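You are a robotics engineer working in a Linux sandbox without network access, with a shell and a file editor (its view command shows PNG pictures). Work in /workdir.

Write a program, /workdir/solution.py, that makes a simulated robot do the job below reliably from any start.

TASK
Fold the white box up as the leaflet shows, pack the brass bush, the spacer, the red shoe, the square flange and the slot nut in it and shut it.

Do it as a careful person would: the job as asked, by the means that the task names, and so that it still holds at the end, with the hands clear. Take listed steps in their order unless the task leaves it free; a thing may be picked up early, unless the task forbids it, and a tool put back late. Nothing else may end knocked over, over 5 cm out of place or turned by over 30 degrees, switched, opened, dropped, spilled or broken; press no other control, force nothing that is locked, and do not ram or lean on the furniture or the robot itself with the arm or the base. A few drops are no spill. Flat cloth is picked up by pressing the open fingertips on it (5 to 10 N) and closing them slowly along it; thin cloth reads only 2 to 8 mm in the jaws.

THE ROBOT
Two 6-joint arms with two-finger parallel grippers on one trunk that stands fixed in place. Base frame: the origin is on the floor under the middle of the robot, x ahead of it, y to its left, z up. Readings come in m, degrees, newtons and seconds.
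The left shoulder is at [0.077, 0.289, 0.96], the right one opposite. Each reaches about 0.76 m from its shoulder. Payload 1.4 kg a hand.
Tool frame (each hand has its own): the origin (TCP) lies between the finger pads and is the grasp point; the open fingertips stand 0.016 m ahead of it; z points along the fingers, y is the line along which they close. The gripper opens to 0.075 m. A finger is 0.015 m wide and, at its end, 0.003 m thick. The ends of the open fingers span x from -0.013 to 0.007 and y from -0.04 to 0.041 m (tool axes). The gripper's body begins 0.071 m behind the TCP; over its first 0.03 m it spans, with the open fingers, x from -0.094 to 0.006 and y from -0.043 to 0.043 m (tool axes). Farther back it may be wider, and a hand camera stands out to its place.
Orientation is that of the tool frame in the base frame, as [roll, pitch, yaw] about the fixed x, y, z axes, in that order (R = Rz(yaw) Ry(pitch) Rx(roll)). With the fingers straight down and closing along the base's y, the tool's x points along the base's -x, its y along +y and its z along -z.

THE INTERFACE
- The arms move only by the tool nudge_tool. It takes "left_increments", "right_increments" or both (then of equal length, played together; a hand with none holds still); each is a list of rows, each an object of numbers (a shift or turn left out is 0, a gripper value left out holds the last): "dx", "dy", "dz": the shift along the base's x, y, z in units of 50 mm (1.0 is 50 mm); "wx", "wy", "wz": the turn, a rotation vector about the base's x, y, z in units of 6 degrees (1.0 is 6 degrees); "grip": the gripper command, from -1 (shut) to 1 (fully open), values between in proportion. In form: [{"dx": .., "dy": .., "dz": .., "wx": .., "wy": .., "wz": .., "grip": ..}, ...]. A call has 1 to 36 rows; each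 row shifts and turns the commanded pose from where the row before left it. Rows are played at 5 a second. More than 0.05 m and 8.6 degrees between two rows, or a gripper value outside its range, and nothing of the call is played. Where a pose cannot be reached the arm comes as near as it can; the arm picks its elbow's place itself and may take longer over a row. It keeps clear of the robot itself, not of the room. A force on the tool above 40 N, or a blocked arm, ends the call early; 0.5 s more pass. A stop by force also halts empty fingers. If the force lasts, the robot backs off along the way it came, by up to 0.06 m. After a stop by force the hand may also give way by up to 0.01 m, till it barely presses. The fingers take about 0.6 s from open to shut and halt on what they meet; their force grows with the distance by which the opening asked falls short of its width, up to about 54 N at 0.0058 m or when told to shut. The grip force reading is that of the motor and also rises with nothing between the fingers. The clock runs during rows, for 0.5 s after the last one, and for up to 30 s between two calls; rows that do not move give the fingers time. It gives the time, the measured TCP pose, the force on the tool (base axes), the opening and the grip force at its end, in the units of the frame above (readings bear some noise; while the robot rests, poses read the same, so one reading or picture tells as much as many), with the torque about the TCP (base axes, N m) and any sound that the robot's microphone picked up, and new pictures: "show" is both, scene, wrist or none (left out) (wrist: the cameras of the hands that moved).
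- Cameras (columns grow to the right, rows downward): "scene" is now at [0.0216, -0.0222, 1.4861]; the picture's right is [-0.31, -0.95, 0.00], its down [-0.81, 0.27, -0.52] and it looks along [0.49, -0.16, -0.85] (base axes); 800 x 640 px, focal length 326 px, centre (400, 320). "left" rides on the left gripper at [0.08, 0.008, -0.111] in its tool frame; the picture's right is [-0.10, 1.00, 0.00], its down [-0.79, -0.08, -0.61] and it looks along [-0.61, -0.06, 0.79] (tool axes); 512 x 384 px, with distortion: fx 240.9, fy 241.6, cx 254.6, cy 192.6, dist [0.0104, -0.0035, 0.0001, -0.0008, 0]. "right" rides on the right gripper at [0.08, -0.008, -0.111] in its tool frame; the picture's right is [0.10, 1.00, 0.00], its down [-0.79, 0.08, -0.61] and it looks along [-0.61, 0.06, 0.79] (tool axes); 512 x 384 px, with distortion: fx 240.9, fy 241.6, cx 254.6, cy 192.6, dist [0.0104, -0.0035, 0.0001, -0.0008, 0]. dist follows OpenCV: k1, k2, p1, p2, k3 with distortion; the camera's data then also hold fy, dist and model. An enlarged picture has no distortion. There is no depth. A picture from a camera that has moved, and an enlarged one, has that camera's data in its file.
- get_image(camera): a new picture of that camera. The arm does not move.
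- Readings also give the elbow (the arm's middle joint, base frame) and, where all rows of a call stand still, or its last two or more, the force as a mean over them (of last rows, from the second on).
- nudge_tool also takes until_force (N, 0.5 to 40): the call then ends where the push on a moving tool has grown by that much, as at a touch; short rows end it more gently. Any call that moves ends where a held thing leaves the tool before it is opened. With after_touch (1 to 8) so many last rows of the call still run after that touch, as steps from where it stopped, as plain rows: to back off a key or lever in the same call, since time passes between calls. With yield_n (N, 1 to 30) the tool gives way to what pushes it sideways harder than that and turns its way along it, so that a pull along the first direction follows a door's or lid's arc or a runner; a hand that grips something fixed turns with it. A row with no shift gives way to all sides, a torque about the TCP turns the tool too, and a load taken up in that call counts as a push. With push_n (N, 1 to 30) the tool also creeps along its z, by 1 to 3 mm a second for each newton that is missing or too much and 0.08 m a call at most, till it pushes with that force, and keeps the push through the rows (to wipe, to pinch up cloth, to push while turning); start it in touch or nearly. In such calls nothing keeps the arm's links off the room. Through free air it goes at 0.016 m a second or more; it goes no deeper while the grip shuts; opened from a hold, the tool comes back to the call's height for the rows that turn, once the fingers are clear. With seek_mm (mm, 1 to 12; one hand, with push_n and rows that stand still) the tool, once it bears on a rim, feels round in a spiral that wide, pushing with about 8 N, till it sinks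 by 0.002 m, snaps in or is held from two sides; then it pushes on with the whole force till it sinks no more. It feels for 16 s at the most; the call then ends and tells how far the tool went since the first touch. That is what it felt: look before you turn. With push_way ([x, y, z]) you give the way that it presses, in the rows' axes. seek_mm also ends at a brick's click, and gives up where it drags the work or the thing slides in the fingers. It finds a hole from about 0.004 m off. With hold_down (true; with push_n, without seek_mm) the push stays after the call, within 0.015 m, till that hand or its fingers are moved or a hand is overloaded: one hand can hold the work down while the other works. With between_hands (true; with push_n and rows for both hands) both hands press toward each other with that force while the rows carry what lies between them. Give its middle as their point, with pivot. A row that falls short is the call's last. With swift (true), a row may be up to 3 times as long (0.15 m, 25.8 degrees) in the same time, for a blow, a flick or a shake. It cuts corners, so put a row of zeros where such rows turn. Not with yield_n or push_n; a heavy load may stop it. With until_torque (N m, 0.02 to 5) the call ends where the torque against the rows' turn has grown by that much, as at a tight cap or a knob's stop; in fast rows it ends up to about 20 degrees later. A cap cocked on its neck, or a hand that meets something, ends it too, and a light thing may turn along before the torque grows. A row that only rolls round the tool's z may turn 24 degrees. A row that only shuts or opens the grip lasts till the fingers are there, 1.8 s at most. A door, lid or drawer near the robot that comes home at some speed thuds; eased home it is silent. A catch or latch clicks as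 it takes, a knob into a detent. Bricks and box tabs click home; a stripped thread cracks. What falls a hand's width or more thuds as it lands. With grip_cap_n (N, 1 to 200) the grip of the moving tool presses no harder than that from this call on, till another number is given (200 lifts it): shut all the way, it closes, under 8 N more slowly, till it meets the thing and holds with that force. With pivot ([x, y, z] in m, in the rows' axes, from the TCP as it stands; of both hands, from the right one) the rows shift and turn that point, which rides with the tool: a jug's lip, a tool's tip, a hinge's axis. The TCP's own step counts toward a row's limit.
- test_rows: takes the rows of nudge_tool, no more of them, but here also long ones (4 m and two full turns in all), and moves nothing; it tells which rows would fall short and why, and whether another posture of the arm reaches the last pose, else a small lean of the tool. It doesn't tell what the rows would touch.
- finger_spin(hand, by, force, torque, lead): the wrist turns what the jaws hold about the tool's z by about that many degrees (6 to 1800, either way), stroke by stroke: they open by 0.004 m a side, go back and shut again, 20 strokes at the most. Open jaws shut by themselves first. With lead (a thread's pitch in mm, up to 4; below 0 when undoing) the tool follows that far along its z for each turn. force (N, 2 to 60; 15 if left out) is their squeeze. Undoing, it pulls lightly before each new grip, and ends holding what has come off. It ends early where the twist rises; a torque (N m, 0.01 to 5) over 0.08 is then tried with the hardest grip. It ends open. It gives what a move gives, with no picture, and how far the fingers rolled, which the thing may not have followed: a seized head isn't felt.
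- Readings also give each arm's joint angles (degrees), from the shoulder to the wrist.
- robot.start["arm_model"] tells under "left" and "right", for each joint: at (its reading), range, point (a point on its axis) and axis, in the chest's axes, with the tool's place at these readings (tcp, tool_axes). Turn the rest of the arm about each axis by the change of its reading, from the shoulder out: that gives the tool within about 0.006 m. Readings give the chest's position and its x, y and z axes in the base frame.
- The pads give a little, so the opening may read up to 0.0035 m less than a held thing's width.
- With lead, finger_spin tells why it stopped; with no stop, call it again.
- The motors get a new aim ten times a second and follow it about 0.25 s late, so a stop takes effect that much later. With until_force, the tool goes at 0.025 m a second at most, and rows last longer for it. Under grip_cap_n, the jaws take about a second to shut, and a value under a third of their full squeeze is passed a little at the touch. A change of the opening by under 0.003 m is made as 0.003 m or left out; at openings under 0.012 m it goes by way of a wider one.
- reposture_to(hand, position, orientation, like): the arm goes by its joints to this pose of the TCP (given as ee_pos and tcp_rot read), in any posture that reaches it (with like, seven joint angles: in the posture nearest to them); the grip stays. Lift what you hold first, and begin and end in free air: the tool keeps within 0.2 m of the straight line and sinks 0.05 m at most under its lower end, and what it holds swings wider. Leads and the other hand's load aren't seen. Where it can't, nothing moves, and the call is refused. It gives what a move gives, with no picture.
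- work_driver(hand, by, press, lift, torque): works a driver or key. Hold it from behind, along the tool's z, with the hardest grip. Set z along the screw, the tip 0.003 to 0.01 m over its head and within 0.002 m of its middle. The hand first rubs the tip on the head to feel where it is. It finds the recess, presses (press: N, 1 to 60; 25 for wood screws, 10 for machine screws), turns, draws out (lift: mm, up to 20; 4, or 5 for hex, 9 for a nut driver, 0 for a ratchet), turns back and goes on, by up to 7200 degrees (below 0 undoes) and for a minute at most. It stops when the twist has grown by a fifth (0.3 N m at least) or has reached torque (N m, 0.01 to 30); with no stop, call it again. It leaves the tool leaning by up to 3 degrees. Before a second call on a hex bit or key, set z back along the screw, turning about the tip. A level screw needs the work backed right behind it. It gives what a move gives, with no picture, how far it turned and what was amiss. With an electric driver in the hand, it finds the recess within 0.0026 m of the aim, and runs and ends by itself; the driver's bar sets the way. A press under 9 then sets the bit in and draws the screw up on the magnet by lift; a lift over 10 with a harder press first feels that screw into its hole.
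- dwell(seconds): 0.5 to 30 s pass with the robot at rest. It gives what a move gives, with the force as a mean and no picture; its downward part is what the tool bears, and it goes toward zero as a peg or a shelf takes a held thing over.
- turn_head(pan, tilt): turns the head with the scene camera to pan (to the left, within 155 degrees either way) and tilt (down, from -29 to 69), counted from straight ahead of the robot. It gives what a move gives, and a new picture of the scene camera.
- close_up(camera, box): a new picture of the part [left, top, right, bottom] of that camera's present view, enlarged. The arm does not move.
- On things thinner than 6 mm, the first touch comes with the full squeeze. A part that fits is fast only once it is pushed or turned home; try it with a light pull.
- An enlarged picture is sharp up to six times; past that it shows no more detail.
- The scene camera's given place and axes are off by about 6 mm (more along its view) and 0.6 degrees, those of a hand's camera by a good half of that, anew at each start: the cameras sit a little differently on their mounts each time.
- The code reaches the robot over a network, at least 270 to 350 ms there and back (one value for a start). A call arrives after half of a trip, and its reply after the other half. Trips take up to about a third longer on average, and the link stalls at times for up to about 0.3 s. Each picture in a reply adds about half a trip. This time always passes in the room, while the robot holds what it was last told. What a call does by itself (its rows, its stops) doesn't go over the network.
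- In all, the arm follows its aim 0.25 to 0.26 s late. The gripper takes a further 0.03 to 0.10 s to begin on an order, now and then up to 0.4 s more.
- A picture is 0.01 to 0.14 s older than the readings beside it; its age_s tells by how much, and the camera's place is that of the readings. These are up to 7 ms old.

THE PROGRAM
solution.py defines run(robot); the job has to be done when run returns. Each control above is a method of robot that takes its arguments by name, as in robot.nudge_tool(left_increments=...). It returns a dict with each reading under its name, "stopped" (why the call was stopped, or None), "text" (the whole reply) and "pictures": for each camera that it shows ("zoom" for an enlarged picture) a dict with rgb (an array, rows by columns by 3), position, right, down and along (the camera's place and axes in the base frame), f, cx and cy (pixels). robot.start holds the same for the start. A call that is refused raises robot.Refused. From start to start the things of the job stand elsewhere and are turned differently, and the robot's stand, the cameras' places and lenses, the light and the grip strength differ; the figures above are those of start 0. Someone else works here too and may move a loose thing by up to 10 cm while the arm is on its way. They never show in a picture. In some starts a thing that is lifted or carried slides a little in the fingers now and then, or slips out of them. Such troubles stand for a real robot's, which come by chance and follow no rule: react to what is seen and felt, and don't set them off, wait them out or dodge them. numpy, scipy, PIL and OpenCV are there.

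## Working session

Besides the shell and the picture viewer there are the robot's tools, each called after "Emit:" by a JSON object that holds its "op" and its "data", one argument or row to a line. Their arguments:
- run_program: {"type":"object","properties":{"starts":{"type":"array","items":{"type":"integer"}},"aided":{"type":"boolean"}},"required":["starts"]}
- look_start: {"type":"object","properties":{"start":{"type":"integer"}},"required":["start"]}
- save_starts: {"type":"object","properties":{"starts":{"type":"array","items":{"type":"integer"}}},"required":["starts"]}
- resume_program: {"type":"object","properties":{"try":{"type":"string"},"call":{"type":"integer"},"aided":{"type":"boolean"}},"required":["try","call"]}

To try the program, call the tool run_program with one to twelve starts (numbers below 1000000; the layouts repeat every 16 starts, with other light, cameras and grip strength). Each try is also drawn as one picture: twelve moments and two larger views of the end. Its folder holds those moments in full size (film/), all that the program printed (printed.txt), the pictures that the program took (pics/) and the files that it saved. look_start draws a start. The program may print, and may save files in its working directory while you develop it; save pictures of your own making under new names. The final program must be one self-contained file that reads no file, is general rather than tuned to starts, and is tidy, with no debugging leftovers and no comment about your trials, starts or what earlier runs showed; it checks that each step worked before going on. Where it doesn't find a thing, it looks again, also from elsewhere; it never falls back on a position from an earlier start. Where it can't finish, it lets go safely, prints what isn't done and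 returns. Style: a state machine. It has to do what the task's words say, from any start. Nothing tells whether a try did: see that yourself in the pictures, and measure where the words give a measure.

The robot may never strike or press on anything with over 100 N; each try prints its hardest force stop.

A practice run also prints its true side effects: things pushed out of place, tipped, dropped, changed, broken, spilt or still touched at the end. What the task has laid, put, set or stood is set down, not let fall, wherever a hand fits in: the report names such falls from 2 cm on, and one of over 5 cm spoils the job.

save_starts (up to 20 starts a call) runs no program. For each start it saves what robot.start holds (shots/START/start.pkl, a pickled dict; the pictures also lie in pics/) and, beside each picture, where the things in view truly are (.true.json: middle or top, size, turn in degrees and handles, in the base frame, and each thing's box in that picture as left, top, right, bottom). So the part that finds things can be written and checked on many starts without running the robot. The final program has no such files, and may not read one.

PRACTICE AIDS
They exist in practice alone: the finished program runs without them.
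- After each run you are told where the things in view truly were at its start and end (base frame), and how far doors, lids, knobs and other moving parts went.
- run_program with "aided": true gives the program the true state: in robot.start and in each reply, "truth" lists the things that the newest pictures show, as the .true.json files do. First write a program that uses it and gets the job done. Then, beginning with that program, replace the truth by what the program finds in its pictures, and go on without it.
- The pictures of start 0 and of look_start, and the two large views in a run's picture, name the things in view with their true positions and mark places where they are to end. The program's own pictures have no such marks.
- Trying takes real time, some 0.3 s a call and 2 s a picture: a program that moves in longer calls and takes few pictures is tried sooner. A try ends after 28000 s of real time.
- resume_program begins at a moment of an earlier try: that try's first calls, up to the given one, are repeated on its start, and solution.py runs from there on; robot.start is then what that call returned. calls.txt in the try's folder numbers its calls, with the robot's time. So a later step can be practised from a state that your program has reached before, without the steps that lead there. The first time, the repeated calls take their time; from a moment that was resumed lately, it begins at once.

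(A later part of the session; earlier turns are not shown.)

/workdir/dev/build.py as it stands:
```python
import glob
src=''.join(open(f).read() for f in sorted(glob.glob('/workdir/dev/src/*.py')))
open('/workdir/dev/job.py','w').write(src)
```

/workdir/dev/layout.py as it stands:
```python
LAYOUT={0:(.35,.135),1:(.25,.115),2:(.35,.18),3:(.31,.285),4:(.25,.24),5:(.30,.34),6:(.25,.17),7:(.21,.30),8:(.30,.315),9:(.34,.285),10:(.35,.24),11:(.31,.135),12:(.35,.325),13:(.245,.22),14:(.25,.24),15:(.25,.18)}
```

Emit:
{"op": "run_program", "data": {
  "starts": [32,38,40,41],
  "aided": true
}}

```text
start 32: the program ran to its end; ended at 1465 s after 569 calls; force stops 1, the hardest at 40 N; side effects: none; picture: runs/117_start32/film.png
truly, at the start (base frame, m): white box middle [0.467, -0.279, 0.741], turned 169.0 degrees; brass bush middle [0.462, -0.057, 0.75], turned -96.0 degrees; white box inside top [0.466, -0.281, 0.743], turned 169.0 degrees; spacer middle [0.469, 0.146, 0.748], turned -168.0 degrees; red shoe middle [0.529, -0.047, 0.749], turned -159.0 degrees; square flange middle [0.462, 0.038, 0.748], turned -134.0 degrees; slot nut middle [0.66, 0.035, 0.75], turned -171.0 degrees; white box right front ear middle [0.378, -0.153, 0.741], turned to -0.0 degrees (shut 90.0, open 0.0); white box right side middle [0.357, -0.258, 0.741], turned to -0.0 degrees (shut 90.0, open 0.0); black collet nut middle [0.439, 0.429, 0.752], turned 0.0 degrees; black collet nut middle [0.439, 0.344, 0.752], turned 0.0 degrees; white box right back ear middle [0.338, -0.362, 0.741], turned to 0.0 degrees (shut 90.0, open 0.0); black collet nut middle [0.439, 0.259, 0.752], turned 0.0 degrees; white box front wall middle [0.486, -0.175, 0.741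], turned to -0.0 degrees (shut 90.0, open 0.0); white box wall top middle [0.492, -0.147, 0.741], turned to -0.0 degrees (shut 90.0, open 0.0); white box inner wall middle [0.497, -0.12, 0.741], turned to -0.0 degrees (shut 90.0, open 0.0)
truly, at the end (base frame, m): white box middle [0.456, -0.102, 0.741], turned 179.0 degrees; brass bush middle [0.412, -0.135, 0.753], turned -69.0 degrees; white box inside top [0.456, -0.104, 0.743], turned 179.0 degrees; spacer middle [0.505, -0.137, 0.751], turned 168.0 degrees; red shoe middle [0.417, -0.071, 0.752], turned -1.0 degrees; square flange middle [0.501, -0.076, 0.751], turned 179.0 degrees; slot nut middle [0.463, -0.137, 0.753], turned 92.0 degrees; black collet nut middle [0.439, 0.429, 0.752], turned 0.0 degrees; yellow marker ring middle [0.439, 0.649, 0.747], turned 0.0 degrees; black collet nut middle [0.439, 0.344, 0.752], turned 0.0 degrees; red marker ring middle [0.439, 0.739, 0.747], turned 0.0 degrees; black collet nut middle [0.439, 0.259, 0.752], turned 0.0 degrees; white box right back ear middle [0.396, -0.18, 0.766], turned to 89.5 degrees (shut 90.0, open 0.0); spring collet middle [0.559, 0.314, 0.762], turned 0.0 degrees; white box back wall middle [0.455, -0.185, 0.766], turned to 87.6 degrees (shut 90.0, open 0.0)
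truly, parts that move: white box right front ear turns from 90 (shut) to 0 (open) degrees: -0 at the start, -78.8 to 151.3 on the way, 89.6 at the end; white box right side turns from 90 (shut) to 0 (open) degrees: -0 at the start, -0 to 161.7 on the way, 90.4 at the end; white box right back ear turns from 90 (shut) to 0 (open) degrees: 0 at the start, -78.9 to 161.2 on the way, 89.5 at the end; white box front wall turns from 90 (shut) to 0 (open) degrees: -0 at the start, -0.1 to 90.5 on the way, 89.5 at the end; white box wall top turns from 90 (shut) to 0 (open) degrees: -0 at the start, -0 to 124.7 on the way, 89.6 at the end; white box inner wall turns from 90 (shut) to 0 (open) degrees: -0 at the start, -0 to 109 on the way, 90.9 at the end; white box right lid wing turns from 90 (shut) to 0 (open) degrees: 0 at the start, 0 to 172 on the way, 96.6 at the end; white box lid turns from 90 (shut) to 0 (open) degrees: -0 at the start, -0.4 to 94.3 on the way, 94.3 at the end
SETBACK fold_front_ears the left arm cannot reach far enough
SETBACK roll_front a move was stopped (stopped in row 2 (right hand): the force on the tool passed its limit

start 38: the program ran to its end; ended at 1382 s after 579 calls; force stops 0; side effects: none; picture: runs/117_start38/film.png
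truly, at the start (base frame, m): white box middle [0.412, -0.195, 0.742], turned 163.0 degrees; brass bush middle [0.505, 0.029, 0.75], turned -16.0 degrees; white box inside top [0.411, -0.196, 0.743], turned 163.0 degrees; spacer middle [0.567, 0.123, 0.748], turned 50.0 degrees; red shoe middle [0.521, -0.039, 0.752], turned 9.0 degrees; square flange middle [0.466, 0.123, 0.748], turned -84.0 degrees; slot nut middle [0.365, -0.013, 0.752], turned -46.0 degrees; black collet nut middle [0.339, 0.479, 0.752], turned 0.0 degrees; black collet nut middle [0.339, 0.394, 0.752], turned 0.0 degrees; white box right side middle [0.305, -0.163, 0.742], turned to 0.0 degrees (shut 90.0, open 0.0); white box right back ear middle [0.275, -0.264, 0.741], turned to 0.0 degrees (shut 90.0, open 0.0); white box back wall middle [0.381, -0.297, 0.741], turned to 0.0 degrees (shut 90.0, open 0.0); white box right front ear middle [0.336, -0.06, 0.742], turned to -0.0 degrees (shut 90.0, open 0.0); white box front wall middle [0.442, -0.093, 0.741], turned to -0.0 degrees (shut 90.0, open 0.0); black collet nut middle [0.339, 0.309, 0.752], turned 0.0 degrees; white box wall top middle [0.45, -0.066, 0.741], turned to -0.0 degrees (shut 90.0, open 0.0)
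truly, at the end (base frame, m): white box middle [0.401, -0.069, 0.741], turned 179.0 degrees; brass bush middle [0.357, -0.102, 0.753], turned 32.0 degrees; white box inside top [0.401, -0.071, 0.743], turned 179.0 degrees; spacer middle [0.446, -0.101, 0.751], turned 68.0 degrees; red shoe middle [0.357, -0.034, 0.752], turned 179.0 degrees; square flange middle [0.444, -0.037, 0.751], turned -91.0 degrees; slot nut middle [0.397, -0.104, 0.753], turned -2.0 degrees; black collet nut middle [0.339, 0.479, 0.752], turned 0.0 degrees; black collet nut middle [0.339, 0.394, 0.752], turned 0.0 degrees; black collet nut middle [0.339, 0.309, 0.752], turned 0.0 degrees; yellow marker ring middle [0.339, 0.699, 0.747], turned 0.0 degrees; spring collet middle [0.459, 0.364, 0.762], turned 0.0 degrees; white box lid flap middle [0.398, -0.166, 0.939], turned to 68.4 degrees (shut 90.0, open 0.0); spring collet middle [0.459, 0.309, 0.762], turned 0.0 degrees; white box right lid wing middle [0.319, -0.163, 0.859], turned to 96.6 degrees (shut 90.0, open 0.0); white box lid middle [0.398, -0.184, 0.855], turned to 39.9 degrees (shut 90.0, open 0.0)
truly, parts that move: white box right side turns from 90 (shut) to 0 (open) degrees: 0 at the start, 0 to 161.1 on the way, 89 at the end; white box right back ear turns from 90 (shut) to 0 (open) degrees: 0 at the start, -78.4 to 161.5 on the way, 87.1 at the end; white box back wall turns from 90 (shut) to 0 (open) degrees: 0 at the start, -1 to 90.5 on the way, 78.2 at the end; white box right front ear turns from 90 (shut) to 0 (open) degrees: -0 at the start, -78.4 to 153.1 on the way, 89.6 at the end; white box front wall turns from 90 (shut) to 0 (open) degrees: -0 at the start, -0.2 to 90.6 on the way, 89.4 at the end; white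 box wall top turns from 90 (shut) to 0 (open) degrees: -0 at the start, -0 to 118.7 on the way, 85.2 at the end; white box left side turns from 90 (shut) to 0 (open) degrees: -0 at the start, -0 to 160.3 on the way, 89.8 at the end; white box inner wall turns from 90 (shut) to 0 (open) degrees: 0 at the start, 0 to 107.3 on the way, 93.9 at the end
SETBACK pack what the jaws held has slipped out

start 40: the program ran to its end; ended at 1428 s after 501 calls; force stops 0; side effects: none; picture: runs/117_start40/film.png
truly, at the start (base frame, m): white box middle [0.506, -0.106, 0.741], turned -178.0 degrees; brass bush middle [0.606, 0.321, 0.75], turned -106.0 degrees; white box inside top [0.506, -0.108, 0.743], turned -178.0 degrees; spacer middle [0.714, 0.116, 0.748], turned 42.0 degrees; red shoe middle [0.415, 0.295, 0.749], turned 159.0 degrees; square flange middle [0.524, 0.138, 0.748], turned -120.0 degrees; slot nut middle [0.506, 0.213, 0.75], turned -136.0 degrees; white box right side middle [0.395, -0.11, 0.741], turned to 0.0 degrees (shut 90.0, open 0.0); white box right front ear middle [0.392, -0.002, 0.741], turned to -0.0 degrees (shut 90.0, open 0.0); white box right back ear middle [0.399, -0.215, 0.741], turned to 0.0 degrees (shut 90.0, open 0.0); black collet nut middle [0.389, 0.459, 0.752], turned 0.0 degrees; black collet nut middle [0.389, 0.544, 0.752], turned 0.0 degrees; white box front wall middle [0.503, 0.0, 0.741], turned to -0.0 degrees (shut 90.0, open 0.0); black collet nut middle [0.389, 0.629, 0.752], turned 0.0 degrees; white box wall top middle [0.502, 0.028, 0.741], turned to -0.0 degrees (shut 90.0, open 0.0); white box back wall middle [0.51, -0.212, 0.741], turned to -0.0 degrees (shut 90.0, open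 0.0)
truly, at the end (base frame, m): white box middle [0.434, -0.117, 0.742], turned -180.0 degrees; brass bush middle [0.606, 0.321, 0.75], turned -106.0 degrees; white box inside top [0.434, -0.118, 0.743], turned -180.0 degrees; spacer middle [0.429, 0.129, 0.748], turned 57.0 degrees; red shoe middle [0.415, 0.295, 0.749], turned 159.0 degrees; square flange middle [0.524, 0.138, 0.748], turned -120.0 degrees; slot nut middle [0.506, 0.213, 0.75], turned -136.0 degrees; white box left lid wing middle [0.518, -0.327, 0.76], turned to 85.2 degrees (shut 90.0, open 0.0); white box lid middle [0.435, -0.324, 0.741], turned to 0.0 degrees (shut 90.0, open 0.0); white box lid flap middle [0.435, -0.42, 0.742], turned to 0.3 degrees (shut 90.0, open 0.0); white box left back ear middle [0.493, -0.198, 0.766], turned to 83.1 degrees (shut 90.0, open 0.0); white box back wall middle [0.434, -0.223, 0.742], turned to -0.0 degrees (shut 90.0, open 0.0); white box right lid wing middle [0.334, -0.327, 0.742], turned to 0.7 degrees (shut 90.0, open 0.0); white box right back ear middle [0.375, -0.197, 0.766], turned to 86.8 degrees (shut 90.0, open 0.0); white box left side middle [0.52, -0.116, 0.766], turned to 90.2 degrees (shut 90.0, open 0.0); white box right side middle [0.347, -0.117, 0.766], turned to 88.9 degrees (shut 90.0, open 0.0)
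truly, parts that move: white box right side turns from 90 (shut) to 0 (open) degrees: 0 at the start, 0 to 161.5 on the way, 88.9 at the end; white box right front ear turns from 90 (shut) to 0 (open) degrees: -0 at the start, -78.8 to 154.4 on the way, 89.6 at the end; white box right back ear turns from 90 (shut) to 0 (open) degrees: 0 at the start, -78.8 to 161 on the way, 86.8 at the end; white box front wall turns from 90 (shut) to 0 (open) degrees: -0 at the start, -0.2 to 90.6 on the way, 89.4 at the end; white box wall top turns from 90 (shut) to 0 (open) degrees: -0 at the start, -0 to 123 on the way, 84.3 at the end; white box back wall turns from 90 (shut) to 0 (open) degrees: -0 at the start, -0.6 to 0.5 on the way, -0 at the end; white box right lid wing turns from 90 (shut) to 0 (open) degrees: 0 at the start, 0 to 0.8 on the way, 0.7 at the end; white box lid flap turns from 90 (shut) to 0 (open) degrees: 0 at the start, 0 to 0.3 on the way, 0.3 at the end
SETBACK fold_front_ears the left arm cannot reach far enough

start 41: the program ran to its end; ended at 1300 s after 514 calls; force stops 0; side effects: none; picture: runs/117_start41/film.png
truly, at the start (base frame, m): white box middle [0.522, -0.107, 0.741], turned 155.0 degrees; brass bush middle [0.666, 0.275, 0.75], turned 76.0 degrees; white box inside top [0.521, -0.109, 0.743], turned 155.0 degrees; spacer middle [0.654, 0.152, 0.748], turned 122.0 degrees; red shoe middle [0.502, 0.118, 0.749], turned 6.0 degrees; square flange middle [0.41, 0.153, 0.748], turned -100.0 degrees; slot nut middle [0.411, 0.051, 0.75], turned 98.0 degrees; white box right back ear middle [0.377, -0.157, 0.741], turned to 0.0 degrees (shut 90.0, open 0.0); white box right side middle [0.421, -0.061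, 0.741], turned to 0.0 degrees (shut 90.0, open 0.0); white box right lid wing middle [0.343, -0.257, 0.741], turned to 0.0 degrees (shut 90.0, open 0.0); white box back wall middle [0.478, -0.204, 0.741], turned to -0.0 degrees (shut 90.0, open 0.0); white box lid middle [0.436, -0.296, 0.741], turned to 0.0 degrees (shut 90.0, open 0.0); white box right front ear middle [0.466, 0.037, 0.741], turned to -0.0 degrees (shut 90.0, open 0.0); black collet nut middle [0.439, 0.494, 0.752], turned 0.0 degrees; black collet nut middle [0.439, 0.409, 0.752], turned 0.0 degrees; white box lid flap middle [0.396, -0.383, 0.741], turned to 0.0 degrees (shut 90.0, open 0.0)
truly, at the end (base frame, m): white box middle [0.459, -0.134, 0.741], turned -178.0 degrees; brass bush middle [0.425, -0.165, 0.753], turned 31.0 degrees; white box inside top [0.459, -0.135, 0.743], turned -178.0 degrees; spacer middle [0.495, -0.155, 0.751], turned 129.0 degrees; red shoe middle [0.422, -0.103, 0.752], turned 2.0 degrees; square flange middle [0.435, 0.027, 0.748], turned -91.0 degrees; slot nut middle [0.464, -0.191, 0.753], turned -178.0 degrees; black collet nut middle [0.439, 0.494, 0.752], turned 0.0 degrees; black collet nut middle [0.439, 0.579, 0.752], turned 0.0 degrees; black collet nut middle [0.439, 0.409, 0.752], turned 0.0 degrees; white box right lid wing middle [0.388, -0.347, 0.76], turned to 97.5 degrees (shut 90.0, open 0.0); white box lid flap middle [0.471, -0.424, 0.76], turned to 69.8 degrees (shut 90.0, open 0.0); white box lid middle [0.467, -0.341, 0.742], turned to -0.1 degrees (shut 90.0, open 0.0); spring collet middle [0.559, 0.464, 0.762], turned 0.0 degrees; spring collet middle [0.559, 0.409, 0.762], turned 0.0 degrees; collet stand middle [0.559, 0.409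, 0.748], turned -90.0 degrees
truly, parts that move: white box right back ear turns from 90 (shut) to 0 (open) degrees: 0 at the start, -78.9 to 164.4 on the way, 85.8 at the end; white box right side turns from 90 (shut) to 0 (open) degrees: 0 at the start, 0 to 161.4 on the way, 88.9 at the end; white box right lid wing turns from 90 (shut) to 0 (open) degrees: 0 at the start, 0 to 172 on the way, 97.5 at the end; white box back wall turns from 90 (shut) to 0 (open) degrees: -0 at the start, -0.6 to 0.8 on the way, 0.1 at the end; white box lid turns from 90 (shut) to 0 (open) degrees: 0 at the start, -0.3 to 0.1 on the way, -0.1 at the end; white box right front ear turns from 90 (shut) to 0 (open) degrees: -0 at the start, -78.9 to 149.8 on the way, 89.6 at the end; white box lid flap turns from 90 (shut) to 0 (open) degrees: 0 at the start, 0 to 138.1 on the way, 69.8 at the end; white box left lid wing turns from 90 (shut) to 0 (open) degrees: 0 at the start, 0 to 172 on the way, 99.5 at the end
SETBACK make_room what the jaws held has slipped out
SETBACK fold_front_ears the left arm cannot reach far enough
SETBACK pack no hand can bring the remaining parts into the box
SETBACK pack no hand can bring the remaining parts into the box
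SETBACK pack no hand can bring the remaining parts into the box
```

```bash
cd /workdir; ls runs | tail -8; wc -l dev/src/*; dev/brief.sh 117_start38 | cut -c1-260 | tail -45
```

```text
115_start22
115_start23
116_start1
116_start7
117_start32
117_start38
117_start40
117_start41
  279 dev/src/a_base.py
  199 dev/src/b_box.py
  220 dev/src/c_vision.py
  177 dev/src/d_cell.py
  126 dev/src/d_eyes.py
  337 dev/src/e_job.py
  332 dev/src/f_job.py
 1670 total
117_start38
0 survey: <26 parts [0.98, 0.1, 0.86, 0.37, 0.85, 0.93, 1.0]  TILT slot nut 5> | 26 make_room: flange.l21 <41 parts [0.98, 0.1, 0.86, 0.36, 0.85, 0.94, 1.0]  TILT slot nut 5> | 41 make_room: bush.l21 <56 parts [0.07, 0.1, 0.86, 0.38, 0.85, 0.94, 0.94, 1.0]  TI
154 fold_sides: far=17 far=39 far=80 . near=39,far=79 near=70 far=88 near=87 | 239 fold_front_ears: <244 by 0.77 >
266 crease_inner: inner=4,top=1 inner=7,top=2 inner=24,front=12,top=116,far=88 inner=23,top=119 inner=11,top=64,front=11
298 roll_front: 311!! | 319 place_blank: | 330 fold_back_ears: <336 by 0.77 > | 359 fold_lid_flaps: fW=25 fW=78 fW=98 | 391 fold_lid_flaps: . nW=33 nW=70 nW=97 | 431 fold_lid_flaps: tuck=24 tuck=62 | 451 pack: bush.l21 **what the jaws held has slipped out** | 
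543 shut: fW=96 tilt3,front=90,fW=94,lid=2,far=90 front=90,fW=95,lid=7 <555 locate 0.96 top~188/180 fF~84/90> tuck=60,lid=24 lid=46,top=85,back=90 lid=54,fB=90,nB=90,tuck=49 <563 locate 0.91 top~92/85>
563 tuck_in: tuck=123,lid=45 tuck=117,lid=70 tuck=93,back=89,lid=76 tuck=95,back=90,lid=74 <573 locate 0.89 tuck~80/68 lid~84/40>
573 press_lid: nB=87,fB=87 <578 locate 0.9 tuck~80/68 lid~84/40>
```

```bash
cd /workdir; dev/brief.sh 117_start40 | cut -c1-260 | tail -45; cat dev/harness.py
```

```text
117_start40
0 survey: | 26 make_room: spacer.l47 | 41 place_blank: | 51 measure:
80 fold_sides: far=17 <89 by 0.99 far~12/17> far=40 far=79 near=20 near=38 near=64 far=88 near=87 | 158 fold_front_ears: <163 by 0.78 > **the left arm cannot reach far enough** | 175 fold_front_ears:
193 crease_inner: inner=5,top=4 inner=20,front=13,top=120 top=123 inner=9,top=66,front=12
217 roll_front: 232!! | 242 fold_back_ears: <248 by 0.72, 0.72 > | 271 fold_lid_flaps: fW=22 fW=46 fW=85 <296 by 0.81 fW~97/85> | 300 fold_lid_flaps: <302 by 0.81 fW~96/85> | 306 fold_lid_flaps: <308 by 0.8 fW~97/85> | 312 fold_lid_flaps: <314 by 0.81 fW~97/85

"""Development harness: checkpoints, truth log, optional truth in place of vision."""
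import sys,pickle,os,traceback,time
sys.path.insert(0,'/workdir/dev')
exec(open('/workdir/dev/build.py').read())
import job
from job import *
np.set_printoptions(precision=1,suppress=True,linewidth=200)
TRUE={'front wall':'front','wall top':'top','inner wall':'inner','back wall':'back','lid':'lid','left side':'far','right side':'near','left front ear':'far front ear','right front ear':'near front ear','left back ear':'far back ear','right back ear':'near back ear','left lid wing':'far wing','right lid wing':'near wing','lid flap':'tuck'}
SHORT={'far front ear':'fF','near front ear':'nF','far back ear':'fB','near back ear':'nB','far wing':'fW','near wing':'nW'}
KNOWN={'time_s','stopped','text','pictures','truth','heard','chest position','chest axes','head pan, tilt'}
class Tap:
    def __init__(s,robot,n=0): s.r=robot; s.n=n; s.start=robot.start; s.Refused=robot.Refused; s.T={}; s.last=robot.start; s.shots=[]; s.calls=[]; s.sounds=''; s.note(robot.start)
    def note(s,r):
        s.now={x['name'].replace('white box ',''):x for x in r.get('truth') or []}; s.T.update(s.now)
    def __getattr__(s,k):
        def f(**a):
            r=getattr(s.r,k)(**a); s.n+=1; s.note(r); s.sounds+=str(r.get('heard') or '')+(' STOP:'+r['stopped'][11:70] if r.get('stopped') else '')
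            if 'left_ee_pos' in r: s.last=r
            odd=[x for x in r if x not in KNOWN and not x.startswith(('left_','right_')) and 'allow' not in x and 'stops so' not in x and r[x]] 
            if odd: s.sounds+=' KEYS:'+str({x:str(r[x])[:200] for x in odd})
            s.calls.append((k,a,r['text']))
            return r
        return f
LOG=None
LAYOUT={}
exec(open('/workdir/dev/layout.py').read())
def log(*a): print(*a,file=LOG,flush=True)
class Dev(Job):
    truthful=True; table=.74; lost=.095
    def angles(s,fresh=True):
        T=s.robot.now if fresh else s.robot.T
        return {TRUE.get(n,n):t['now'] for n,t in T.items() if 'now' in t}
    def true_box(s):
        T=s.robot.T; b=T['white box']; yaw=wrap(b['yaw']-180); now=s.robot.now
        P=[(PANELS[TRUE[n]].hinge[:2]*([1,1]),np.array(now[n]['pivot'][:2])) for n in('front wall','back wall','left side','right side') if n in now]
        if len(P)>1:
            a=np.array([p for p,_ in P]); c=np.array([p for _,p in P])*1000; a0=a-a.mean(0); c0=c-c.mean(0)
            y=np.degrees(np.arctan2((a0[:,0]*c0[:,1]-a0[:,1]*c0[:,0]).sum(),(a0*c0).sum())); yaw=yaw+np.clip(y-yaw,-.5,.5)*.7
        return Box(*b['centre'][:2],yaw,.74,{**dict.fromkeys(PANELS,0.),**s.angles(False)})
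    def brief(s):
        T=s.robot.now; o=''
        if 'white box' in T and s.box: b=T['white box']; d=s.box.local(np.array(b['centre'])).round().astype(int); y=wrap(b['yaw']-180-s.box.yaw); o=(f"box{d} {y:.0f}" if abs(d).max()>1 or abs(y)>1 else '')+(f" tilt{b['tilt']}" if b['tilt'] else '')
        A=s.angles(); old=s.__dict__.setdefault('seen',{})
        o+=' '+' '.join(f'{SHORT.get(n,n)}={v:.0f}' for n,v in A.items() if abs(v-old.get(n,0))>.7)
        old.update({n:v for n,v in A.items() if abs(v-old.get(n,0))>.7})
        return o
    def play(s,commands,**k):
        f=sys._getframe(1)
        if f.f_code.co_name=='move': f=f.f_back
        name=f.f_code.co_name; n=s.fine.get(name,999)
        def show(arm):
            p=arm.pose(); J=arm.chain(arm.q)[3]; fl=J@(arm.FLEX*arm.torques()); p=Way(p.p-fl[:3],exp_rot(-fl[3:])@p.R); b=s.box or Box(0,0,0,.74); snd=s.robot.sounds; s.robot.sounds=''
            tips=sorted([b.local(p.p+p.R@fingertip(p.R,y*arm.gap/2)/1000).round().astype(int) for y in((-1,1) if arm.gap>8 else (0,))],key=lambda t:t[2])
            log(s.robot.n,f'{name}:{f.f_lineno}',arm.name[0],*tips,f"g{arm.gap:.1f}"+(f"/{s.robot.last[arm.name+'_grip_force']:.0f}" if 0.5<arm.gap<74 else ''),'F',(arm.effort()@b.R).round().astype(int),f"ft{np.linalg.norm(s.robot.last[arm.name+'_ft_force']):.0f}",s.brief(),snd,f'APART {s.apart():.0f}'*int(s.apart()<20))
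        for i in range(0,len(commands),n):
            try: super().play(commands[i:i+n],**k)
            finally:
                if not(name in('travel','rise') and s.quiet):
                    if s.film and s.box and name in s.film: s.peek()
                    [show(a) for a in commands[0] if f.f_code.co_name!='play']
            if any(np.linalg.norm(a.read[0]-a.command[0])>s.lost for a in commands[0]): raise RuntimeError('lost command')
    def anchor(s,arm):
        lag=lambda:np.r_[1000*(arm.read[0]-arm.command[0]),np.degrees(log_rot(arm.read[1]@arm.command[1].T))]
        a=lag(); t=s.robot.last['time_s']; super().anchor(arm); log(s.robot.n,'anchor',arm.name,a,lag(),round(s.robot.last['time_s']-t,1))
    def apart(s):
        H=s.hulls(); axes=np.vstack([np.eye(3),s.left.pose().R.T,s.right.pose().R.T]).T
        return 1000*min(np.maximum((a@axes).min(0)-(b@axes).max(0),(b@axes).min(0)-(a@axes).max(0)).max() for a in H[:5] for b in H[9:14])
    def peek(s,r=.17):
        s.scene_view(s.box.place(vec(*s.focus)),r)
    def keep(s,kind,v):
        s.robot.shots.append(dict(n=s.robot.n,kind=kind,cam=v.camera,hidden=np.packbits(v.hidden),T=dict(s.robot.T),now=list(s.robot.now),box=s.box and (s.box.origin,s.box.yaw,dict(s.box.angles))))
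    def diff(s,flap=None):
        A=s.angles(); B=dict(s.box.angles)
        if 'top' in A and 'inner' in A: A['top']+=A.pop('inner'); B['top']+=B['inner']
        return ' '.join(f'{SHORT.get(n,n)}~{B[n]:.0f}/{A[n]:.0f}' for n in A if abs(A[n]-B[n])>5 and (flap is None or n==flap))
    def scene_view(s,*a):
        v=super().scene_view(*a); s.keep('scene',v); return v
    def hand_view(s,arm):
        v=super().hand_view(arm); s.keep(arm.name,v); return v
    def locate(s,*a):
        try: super().locate(*a)
        finally: log(s.robot.n,'locate',s.box.origin[:2]*1000,round(s.box.yaw,1),SHARES,s.brief(),'|',s.diff()); SHARES.clear()
    def locate_by(s,arm,flap=None):
        try: super().locate_by(arm,flap)
        finally: log(s.robot.n,'by',arm.name[0],s.box.origin[:2]*1000,round(s.box.yaw,1),SHARES,s.brief(),'|',s.diff(flap or '')); SHARES.clear()
    def true_part(s,name):
        t=s.robot.T.get(name); return Spot(vec(*t['centre'][:2],t['foot_top_z'][0]),t['yaw']) if t else Spot(vec(0,0,0),0)
    def find_parts(s):
        try: super().find_parts()
        finally:
            o=' '.join(f"{n.split()[-1]}{1000*(p.p-s.true_part(n).p)[:2]}" for n,p in s.parts.items() if np.linalg.norm(p.p-s.true_part(n).p)>.015)
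            o+=''.join(f" TILT {n} {s.robot.T[n]['tilt']}" for n in PARTS if s.robot.T.get(n,{}).get('tilt'))
            if o or len(SCORES)>8: log(s.robot.n,'parts',SCORES,o)
            SCORES.clear()
    def find_part(s,name,arm):
        try: p=super().find_part(name,arm); log(s.robot.n,name,SCORES,1000*(p.p-s.parts[name].p),round(wrap(p.yaw-s.parts[name].yaw,90))); return p
        finally: SCORES.clear()
    def posture(s,arm,options,needs):
        o=super().posture(arm,options,needs); m=arm.margin(needs(o))
        if m<10: log('   posture',sys._getframe(1).f_code.co_name,[i for i,x in enumerate(options) if x is o],round(m))
        return o
    def route(s,name,targets):
        t=time.time(); r=super().route(name,targets); log('route',name,r and (r[0].name,r[1],r[2],round(r[3]),round(r[5])),round(time.time()-t,1)); return r
    def check_hand(s,arm):
        f=super().check_hand(arm); x=f.correction; log(s.robot.n,'hand',arm.name[0],np.degrees(x[:3]),x[3:]*1000,round(match(f.edges),2))
SHARES,SCORES=[],[]
def spy(name,store):
    f=getattr(View,name)
    def g(*a,**k): r=f(*a,**k); store.append(round(float(r[1]),2)); return r
    setattr(View,name,g)
spy('track',SHARES); spy('seek',SCORES)
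def run(robot,resume=None,stop=None,film=(),focus=(0,30,20),truthful=True,quiet=True,goal=(.44,-.12,2),cls=None,edge=.35,fine={},probe=(),most=999,state=None,setbacks=2):
    global LOG
    LOG=open('log.txt','w'); saves={}; cls=cls or Dev; count=0
    if resume:
        saves=pickle.load(open(f'/workdir/runs/{resume[0]}/saves.pkl','rb')); saves={k:v for k,v in saves.items() if k<=resume[1]}
        name,blob=saves[resume[1]]; j=cls.__new__(cls); j.__dict__.update(pickle.loads(blob)); T=j.robot; j.robot=Tap(robot,resume[1]); j.robot.T={**T,**j.robot.T}
    else:
        j=cls(Tap(robot)); name='survey'
    [a.__dict__.setdefault('lessons',a.__dict__.get('views')) for a in j.arms]; j.__dict__.setdefault('table',.74); [a.__dict__.setdefault('vigour',1.) for a in j.arms]
    name=state or name; j.__dict__.setdefault('clicks',0); [a.__dict__.setdefault('adrift',True) for a in j.arms]; j.fine=fine; j.probe=probe; j.film,j.focus,j.truthful,j.quiet=film,focus,truthful,quiet
    try:
        while name:
            saves[j.robot.n]=(name,pickle.dumps({**{k:v for k,v in j.__dict__.items() if not callable(v)},'robot':j.robot.T})); log('==',name,j.robot.n,j.robot.last.get('time_s')); count+=1
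            if count>most: break
            if name==stop: break
            try: nxt=getattr(j,name)(); name=nxt and nxt.__name__
            except Setback as e:
                log('SETBACK',e); print('SETBACK',name,str(e)[:90]); setbacks-=1; name=setbacks>=0 and 'recover'
    except Exception: log(traceback.format_exc()); print('EXCEPTION')
    finally:
        if j.box: j.peek(); log('end',j.angles())
        pickle.dump(saves,open('saves.pkl','wb')); pickle.dump(j.robot.shots,open('shots.pkl','wb')); pickle.dump(j.robot.calls,open('calls.pkl','wb'))
```

```bash
cd /workdir; cat dev/src/f_job.py
```

```text
# ------------------------------------------------------------------------------------------ states

class Job(Hands):
    """The states of the job. Each does one step and returns the next state."""

    def survey(self):
        """Finds the blank, the free part of the table and the parts, and picks where to work."""
        for arm in self.arms:
            self.park(arm)
        self.find_blank()
        self.find_line()
        self.goal = Box(np.clip(0.41, self.edge + 0.088, self.edge + 0.18), min(-0.11, self.line - 0.26), 2, self.table)
        self.calibrate(self.right, [(x, y, 110, turn(Z, heading) @ ahead(lean)) for x, y, heading, lean in (
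            (-60, -120, 0, 0), (-60, -60, 50, 15), (-90, -40, -30, 15))])
        level = self.box.R.T
        self.calibrate(self.left, [(x, y, 120, level @ turn(Z, heading) @ ahead(lean)) for x, y, heading, lean in (
            (-30, 260, -80, 10), (-90, 190, -45, 20), (-20, 180, -70, 35), (-130, 150, -15, 25))])
        return self.inspect

    def inspect(self):
        """Looks at the box and the parts with the arms out of the way, and picks the step that is due."""
        for arm in self.arms:
            self.park(arm)
        self.locate()
        bent = self.box.angles
        self.latched = self.latched and bent["front"] > 70
        if not self.latched:
            self.find_parts()
            if self.in_the_way():
                return self.make_room
            if self.off_place(1 if bent["far"] < 25 else 1.6):
                return self.place_blank
            steps = ((self.measured, self.measure),
                     (all(self.is_set(side, 6) for side in SIDES), self.fold_sides),
                     (min(bent["far front ear"], bent["near front ear"]) > 65, self.fold_front_ears),
                     (self.is_set("top"), self.crease_inner),
                     (bent["front"] > 7, self.raise_front),
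                     (False, self.roll_front))
        elif self.box.slope("back") > 166 and min(bent[name] for name in LID_FLAPS) > 65:
            return None if self.pressed and self.box.slope("back") > 174 else self.press_lid
        elif self.box.slope("back") > 60:
            return self.shut
        else:
            self.find_parts()
            steps = ((not self.off_place(1.6), self.place_blank),
                     (min(bent["far back ear"], bent["near back ear"]) > 76, self.fold_back_ears),
                     (all(self.is_set(name, 3) for name in LID_FLAPS), self.fold_lid_flaps),
                     (all(map(self.packed, PARTS)), self.pack),
                     (False, self.shut))
        return next(state for done, state in steps if not done)

    def in_the_way(self):
        return sorted((name for name, spot in self.parts.items() if spot.p[1] < self.goal.origin[1] + 0.232),
                      key=lambda name: -self.parts[name].p[1])

    def packed(self, name, spot=None, slack=0):
        """Whether a part lies in the box and leaves room for the wings and the tuck."""
        return np.all(np.abs(self.box.local(crown(name, spot or self.parts[name]))[:, :2] + (0, 7)) < vec(75, 70) + slack)

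    def make_room(self):
        """Sets a part aside that stands where the blank is to be folded."""
        rows = np.arange(self.goal.origin[1] + 0.245, self.line - 0.01, 0.075)[:2]
        places = [vec(x, y, self.table) for y in rows for x in self.edge + 0.036 + 0.012 * np.arange(26)]
        places.sort(key=lambda place: abs(place[0] - 0.42) + place[1])
        if not any(self.set_aside(name, places) for name in self.in_the_way()):
            raise Setback(f"no hand can move the {self.in_the_way()[0]} aside")
        return self.inspect

    def place_blank(self):
        """Drags the blank to where both arms reach it, or turns it there about a pinned point."""
        pivot = vec(0, 60 if self.box.angles["front"] < 45 else 15, 0)
        shift, spin = self.goal.place(pivot) - self.box.place(pivot), self.goal.yaw - self.box.yaw
        if np.linalg.norm(shift) > 0.02 or abs(spin) < 3:
            self.drag(pivot, shift, 0)
        else:
            self.hold(self.left, *pivot[:2], 4)
            self.drag(pivot, 0 * shift, spin)
            self.rise(self.left, 80)
        return self.inspect

    def measure(self):
        """Learns the errors of both arms in the postures in which they will work."""
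        right, left = (functools.partial(self.inward, arm) for arm in (self.right, self.left))
        self.calibrate(self.right, [
            (0, -230, 90, right(0)), (-90, -200, 80, tilt(-X, 10) @ right(5)), (-90, -60, 110, right(20)),
            (90, -60, 110, tilt(X, 12) @ right(25)), (0, -270, 90, tilt(Y, 15) @ ahead(15))])
        self.calibrate(self.left, [
            (-40, 140, 110, tilt(-Y, 10) @ ahead(15)), (-90, 130, 100, left(10)), (0, 100, 110, left(25)),
            (90, 110, 110, tilt(X, 20) @ left(25)), (0, 80, 100, tilt(-Y, 35) @ ahead(15)),
            (-60, 40, 100, turn(Z, 40) @ left(25)), (0, 150, 80, ahead(25))])
        self.measured = True
        return self.inspect

    def fold_sides(self):
        """Curls both sides up, then presses them flat, so that they spring back to upright."""
        arm = self.right
        for side in SIDES:
            self.bend(arm, side, self.curl, [self.inward(arm, lean) for lean in (10, 20, 0)],
                      lambda: self.box.angles[side] > 58)
        self.park(arm)
        self.hold(self.left, 0, 66)
        for side in SIDES:
            self.bend(arm, side, self.sweep, [self.inward(arm, lean) for lean in (28, 20, 38)], lambda: self.is_set(side))
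        self.rise(self.left, 80)
        return self.inspect

    def fold_front_ears(self):
        self.hold(self.right, 0, -60)
        for side in SIDES:
            if self.box.angles[side + " front ear"] < 70:
                self.fold_ear(self.left, side, "front", 152)
        self.rise(self.right, 80)
        return self.inspect

    def crease_inner(self):
        """Curls the edge of the inner wall off the table, and by it folds the inner wall over onto the front wall."""
        arm, least = self.left, min(self.box.slope("top") + 3, 10)
        self.hold(self.right, 0, -66)
        R = self.bend(arm, "top", self.curl, [ahead(lean) for lean in (15, 22, 30, 38)], lambda: self.box.slope("top") > least)
        self.sweep(arm, FLAPS["top"], R, self.box.slope("top") + self.box.angles["front"])
        self.rise(self.right, 80)
        self.expect(front=12, top=68, inner=8)
        return self.inspect

    def raise_front(self):
        """Lifts the front wall by the inner wall, so that a finger can get under it."""
        def way(option, front, gap, clear=0, pull=0):
            base, share = option
            lean = min(self.box.slope("top"), 74) - 90 + share * front
            R = tilt(Y, lean) @ base
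            foot = PANELS["front"].hinge + WALL * (cos(front) * Y + sin(front) * Z)
            return self.box.way(foot + (28 + clear) * (cos(lean) * Z - sin(lean) * Y), R, fingertip(R),
                                pull * (cos(front) * Z - sin(front) * Y), gap)

        arm = self.left
        self.hold(self.right, 0, -32)
        options = [(ahead(lean), share) for share in (0.8, 0.6, 0.4) for lean in (18, 26, 34)]
        option = self.posture(arm, options, lambda option: [way(option, 0, 40, 60), way(option, 0, 40), way(option, 48, 40)])
        self.approach(arm, way(option, 0, 40, 60))
        self.move(arm, [way(option, 0, 40), way(option, 0, 0)], rest=4, grip_cap_n=20)
        self.move(arm, [way(option, front, None, pull=2) for front in (10, 20, 30, 40, 48)], rest=2)
        self.move(arm, [way(option, 35, None), way(option, 22, None)] + [way(option, 22, 40)] * 3
                  + [way(option, 22, 40, 45)], grip_cap_n=200)
        self.rise(arm, 25)
        self.rise(self.right, 80)
        self.expect(front=20)
        return self.inspect

    def roll_front(self):
        """Pushes the front wall up, rolls the inner wall down over the ears and squeezes its tabs into the slots."""
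        def way(base, y, height, gap, push=4, slant=45, down=0, jaws=None):
            R = tilt(-Y, slant) @ base
            return self.box.way(vec(0, y, height), R, fingertip(R, gap / 2), -push * Y - down * Z, gap if jaws is None else jaws)

        arm = self.left
        self.hold(self.right, 0, -60)
        base = self.posture(arm, [ahead(lean) for lean in (10, 18, 26, 34)], lambda R: [
            way(R, 130, 3, OPEN), way(R, 81, 38, OPEN), way(R, 83, 5, 10, slant=0), way(R, 83, 80, 30, slant=0)])
        self.approach(arm, way(base, 150, 75, OPEN, 0))
        self.move(arm, [way(base, y, height, OPEN, push) for y, height, push in (
            (146, 12, 0), (143, 1, 0), (127, 1, 1), (118, 5, 4), (110, 16, 4), (102, 26, 4), (92, 32, 4), (81, 35, 4))],
            step=15, rest=2)
        if self.box.local(arm.finger(OPEN / 2))[1] > 102:
            raise Setback("the front wall has not come up")
        self.move(arm, [way(base, 82, 35, gap, 3) for gap in (66, 58, 50, 43)])
        self.move(arm, [way(base, 83, height, gap, 3, slant, down) for slant, gap, height, down in (
            (33, 39, 31, 1), (20, 36, 26, 3), (10, 33, 22, 6), (0, 30, 17, 10))], swing=5)
        self.move(arm, [way(base, 83, 17, gap, 1, 0, 7) for gap in (26, 26, 25)])
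        heard = self.clicks
        for cap in (6, 4, 8):
            self.move(arm, [way(base, 84, 13, 24, 0, 0)] * 2 + [way(base, 83, 14, 10, 0, -2, jaws=0)], rest=4, grip_cap_n=200)
            self.move(arm, [way(base, 83, 11, 10, 0, 0, 8, jaws=0)], rest=5, grip_cap_n=cap)
            if self.clicks > heard:
                break
        else:
            raise Setback("the tabs have not clicked home")
        self.latched = True
        self.expect(front=90, top=85, inner=94, far=90, near=90, **{side + " front ear": 90 for side in SIDES})
        self.move(arm, [way(base, 90, 25, 24, 0, 0)], grip_cap_n=200)
        self.rise(arm, 80)
        self.rise(self.right, 80)
        return self.inspect

    def fold_back_ears(self):
        self.clamp()
        for side in SIDES:
            if self.box.angles[side + " back ear"] < 80:
                self.fold_ear(self.right, side, "back", 156)
        self.unclamp()
        return self.inspect

    def fold_lid_flaps(self):
        """Sets the wings so far in that they enter by themselves; the tuck keeps its spring, which holds the lid."""
        name = next(name for name in LID_FLAPS if not self.is_set(name))
        options = [ahead(lean) for lean in (10, 18, 26)] if name == "tuck" else [
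            self.inward(self.right, lean) for lean in (0, 10, -10)]
        self.bend(self.right, name, self.curl, options, lambda: self.is_set(name))
        return self.inspect

    def pack(self):
        """Lays one more part in the box; one that no hand can bring there is first fetched nearer."""
        box = self.box
        relay = [box.place(vec(x, y, 0)) for y in (160, 200) for x in (-20, 30, -50)]
        for name in itertools.filterfalse(self.packed, PARTS):
            shifts = sorted(grid((-96, 97), (-80, 81), CARD, 8), key=np.linalg.norm)
            places = (box.place((*PARTS[name].slot, 0) + shift) for shift in shifts)
            free = (place for place in places if self.packed(name, Spot(place, box.yaw), -4) and self.is_free(name, place, box.yaw))
            headings = box.yaw + (vec(0, 12, -12) if PARTS[name].round else vec(0))
            if self.transfer(name, [(place, headings) for place in itertools.islice(free, 20)]):
                return self.inspect
            if min(np.linalg.norm(self.parts[name].p - place) for place in relay) > 0.02 and self.set_aside(name, relay):
                return self.inspect
        if not all(self.packed(name, slack=12) for name in PARTS):
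            raise Setback("no hand can bring the remaining parts into the box")
        return self.shut

    def shut(self):
        """Takes the lid over until the wings are in, and holds it there with the right hand."""
        arm, light = self.right, self.box.slope("back") < 112
        if light:
            self.clamp()
        if self.box.slope("back") < 18:
            self.lift_lid()
        rest = min(self.box.slope("back"), 140)
        R = self.posture(arm, [tilt(Y, 34) @ ahead(lean) for lean in (10, 0, 20, 30)],
                         lambda R: [self.on_lid(R, swing, 118) for swing in (rest, 89, 150)])
        start = self.on_lid(R, rest, 118, away=30)
        self.travel(arm, arm.above(start, 70))
        self.move(arm, [start] + [self.on_lid(R, swing, 118, push=int(swing > 90)) for swing in np.arange(rest, 113, 6)],
                  step=15, rest=1)
        if light:
            self.unclamp()
        self.move(arm, [self.on_lid(R, swing, 118, push=1) for swing in np.arange(max(rest, 115), 141, 5)], step=15)
        self.move(arm, [self.on_lid(R, 142, 60, gap, 2) for gap in (0, 15, 30, 45, 60, OPEN, OPEN)]
                  + [self.on_lid(R, 155, reach, OPEN, 2) for reach in (58, 67)], step=10, rest=2)
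        self.expect(back=90, lid=61, **{side + " back ear": 90 for side in SIDES})
        self.locate(["back", "tuck"])
        return self.tuck_in

    def lift_lid(self):
        """Lifts the lid by its far wing, so that a finger can get under it."""
        def way(R, angle, gap, height=0):
            along, up = sin(angle) * Z - cos(angle) * Y, cos(angle) * Z + sin(angle) * Y
            return self.box.way(PANELS["back"].hinge + 79 * X + 150 * along + 22 * up + height * Z, R, vec(0, 0, 8), gap=gap)

        arm, first = self.right, self.box.angles["back"]
        options = [tilt(X, tip) @ self.inward(arm, lean) for tip in (5, 10) for lean in (10, 0, 20)]
        R = self.posture(arm, options, lambda R: [way(R, 0, 30), way(R, 0, 30, 70), way(R, 65, 30), way(R, 65, 30, 50)])
        self.approach(arm, way(R, first, 30, 70))
        self.move(arm, [way(R, first, 30)] * 2 + [way(R, first, 0)], rest=5, grip_cap_n=8)
        self.move(arm, [way(R, angle, None) for angle in np.arange(first + 5, 70, 6)], step=15, rest=1)
        self.move(arm, [way(R, angle, None) for angle in range(60, 30, -6)] + [way(R, 32, 30)] * 3, step=15, grip_cap_n=200)
        self.rise(arm, 90)
        self.park(arm)
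        self.expect(back=18, lid=6)
        self.locate(["back"])

    def tuck_in(self):
        """The left fingers fold the tuck down by its edge and guide it in, while the right hand presses the lid."""
        def guide(R, y, z, push=0):
            return self.box.way(vec(0, y, z), R, fingertip(R, -3), -push * Y, 0)

        def straddle(swing, push, backing):
            return self.on_lid(tilt(Y, 0.8 * (155 - swing)) @ base, swing, 67 + 0.15 * (swing - 155), OPEN, push, 0, backing)

        arm, swing, base = self.left, np.clip(self.box.slope("back"), 146, 160), self.box.R.T @ self.right.aim.R
        crease = PANELS["back"].hinge + WALL * Z + LID * turn(-X, swing) @ -Y
        slopes = np.linspace(swing + self.box.angles["tuck"], 275, 7)
        path = [crease + FLAPS["tuck"].length * turn(-X, slope) @ -Y - 13 * Z for slope in slopes]
        R = self.posture(arm, [tilt(-Y, 25) @ ahead(lean) for lean in (18, 26, 34)],
                         lambda R: [guide(R, 120, 110), guide(R, 60, 55)])
        self.travel(arm, guide(R, path[0][1] + 25, path[0][2]))
        self.move(arm, [guide(R, y, z, push) for (_, y, z), push in zip(path, np.linspace(0, 3, 7))], step=8, rest=2,
                  along=[straddle(swing + 3, push, push - 1) for push in np.linspace(2, 3.5, 7)])
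        self.move(arm, [guide(R, y, z, 3) for y, z in ((58, 64), (61, 60), (64, 59), (69, 59))], step=8, rest=2,
                  along=[straddle(swing, 6, 2.5) for swing in (163, 167, 171, 174)])
        self.move(arm, [guide(R, 78, 60), guide(R, 95, 66)], along=[straddle(174, 4, 1), straddle(175, 4, 0)])
        self.move(self.right, [straddle(180, 5, 0)], rest=3)
        self.rise(self.right, 60)
        self.rise(arm, 60)
        self.expect(back=88, lid=92, tuck=88)
        return self.inspect

    def press_lid(self):
        """Presses the lid down until it is level with the front wall, on which the other finger comes to stand."""
        def way(R, height, push=0):
            return self.box.way(vec(0, 76, height), R, fingertip(R, 15), -push * Z, 30)

        arm, top = self.left, WALL + CARD
        R = self.posture(arm, [tilt(Y, 3) @ ahead(lean) for lean in (18, 26, 34)], lambda R: [way(R, top), way(R, top + 55)])
        self.travel(arm, way(R, top + 55), grip_cap_n=200)
        self.move(arm, [way(R, top + height) for height in (24, 16, 8, 4, 0, -3)] + [way(R, top - 1, 10)], rest=4)
        self.pressed = self.box.local(arm.finger(15))[2] < top + 6
        self.rise(arm, 55)
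        if not self.pressed:
            raise Setback("the lid does not go down")
        self.expect(back=88, lid=92)
        return self.inspect

    def recover(self):
        self.let_go()
        return self.inspect if self.goal else self.survey


    def give_up(self):
        """Lets go, takes the hands clear and tells what is not done."""
        for step in (self.let_go, *(functools.partial(self.park, arm) for arm in self.arms)):
            with contextlib.suppress(Setback):
                step()
        folding = [] if self.latched else ["folding the box up"]
        packing = [f"packing the {name}" for name in PARTS if folding or not self.packed(name, slack=12)]
        print("Not done:", ", ".join([*folding, *packing, "shutting the box"]))


# How often a state may be entered before the job is given up.
PATIENCE = {"inspect": 100, "recover": 24, "make_room": 16, "pack": 18, "place_blank": 12, "fold_lid_flaps": 12}


def run(robot):
    job, visits = Job(robot), Counter()
    state = job.survey
    while state:
        visits[state.__name__] += 1
        if visits[state.__name__] > PATIENCE.get(state.__name__, 8):
            state = job.give_up
        try:
            state = state()
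        except Setback as trouble:
            print(f"{state.__name__}: {trouble}")
            state = job.recover
```

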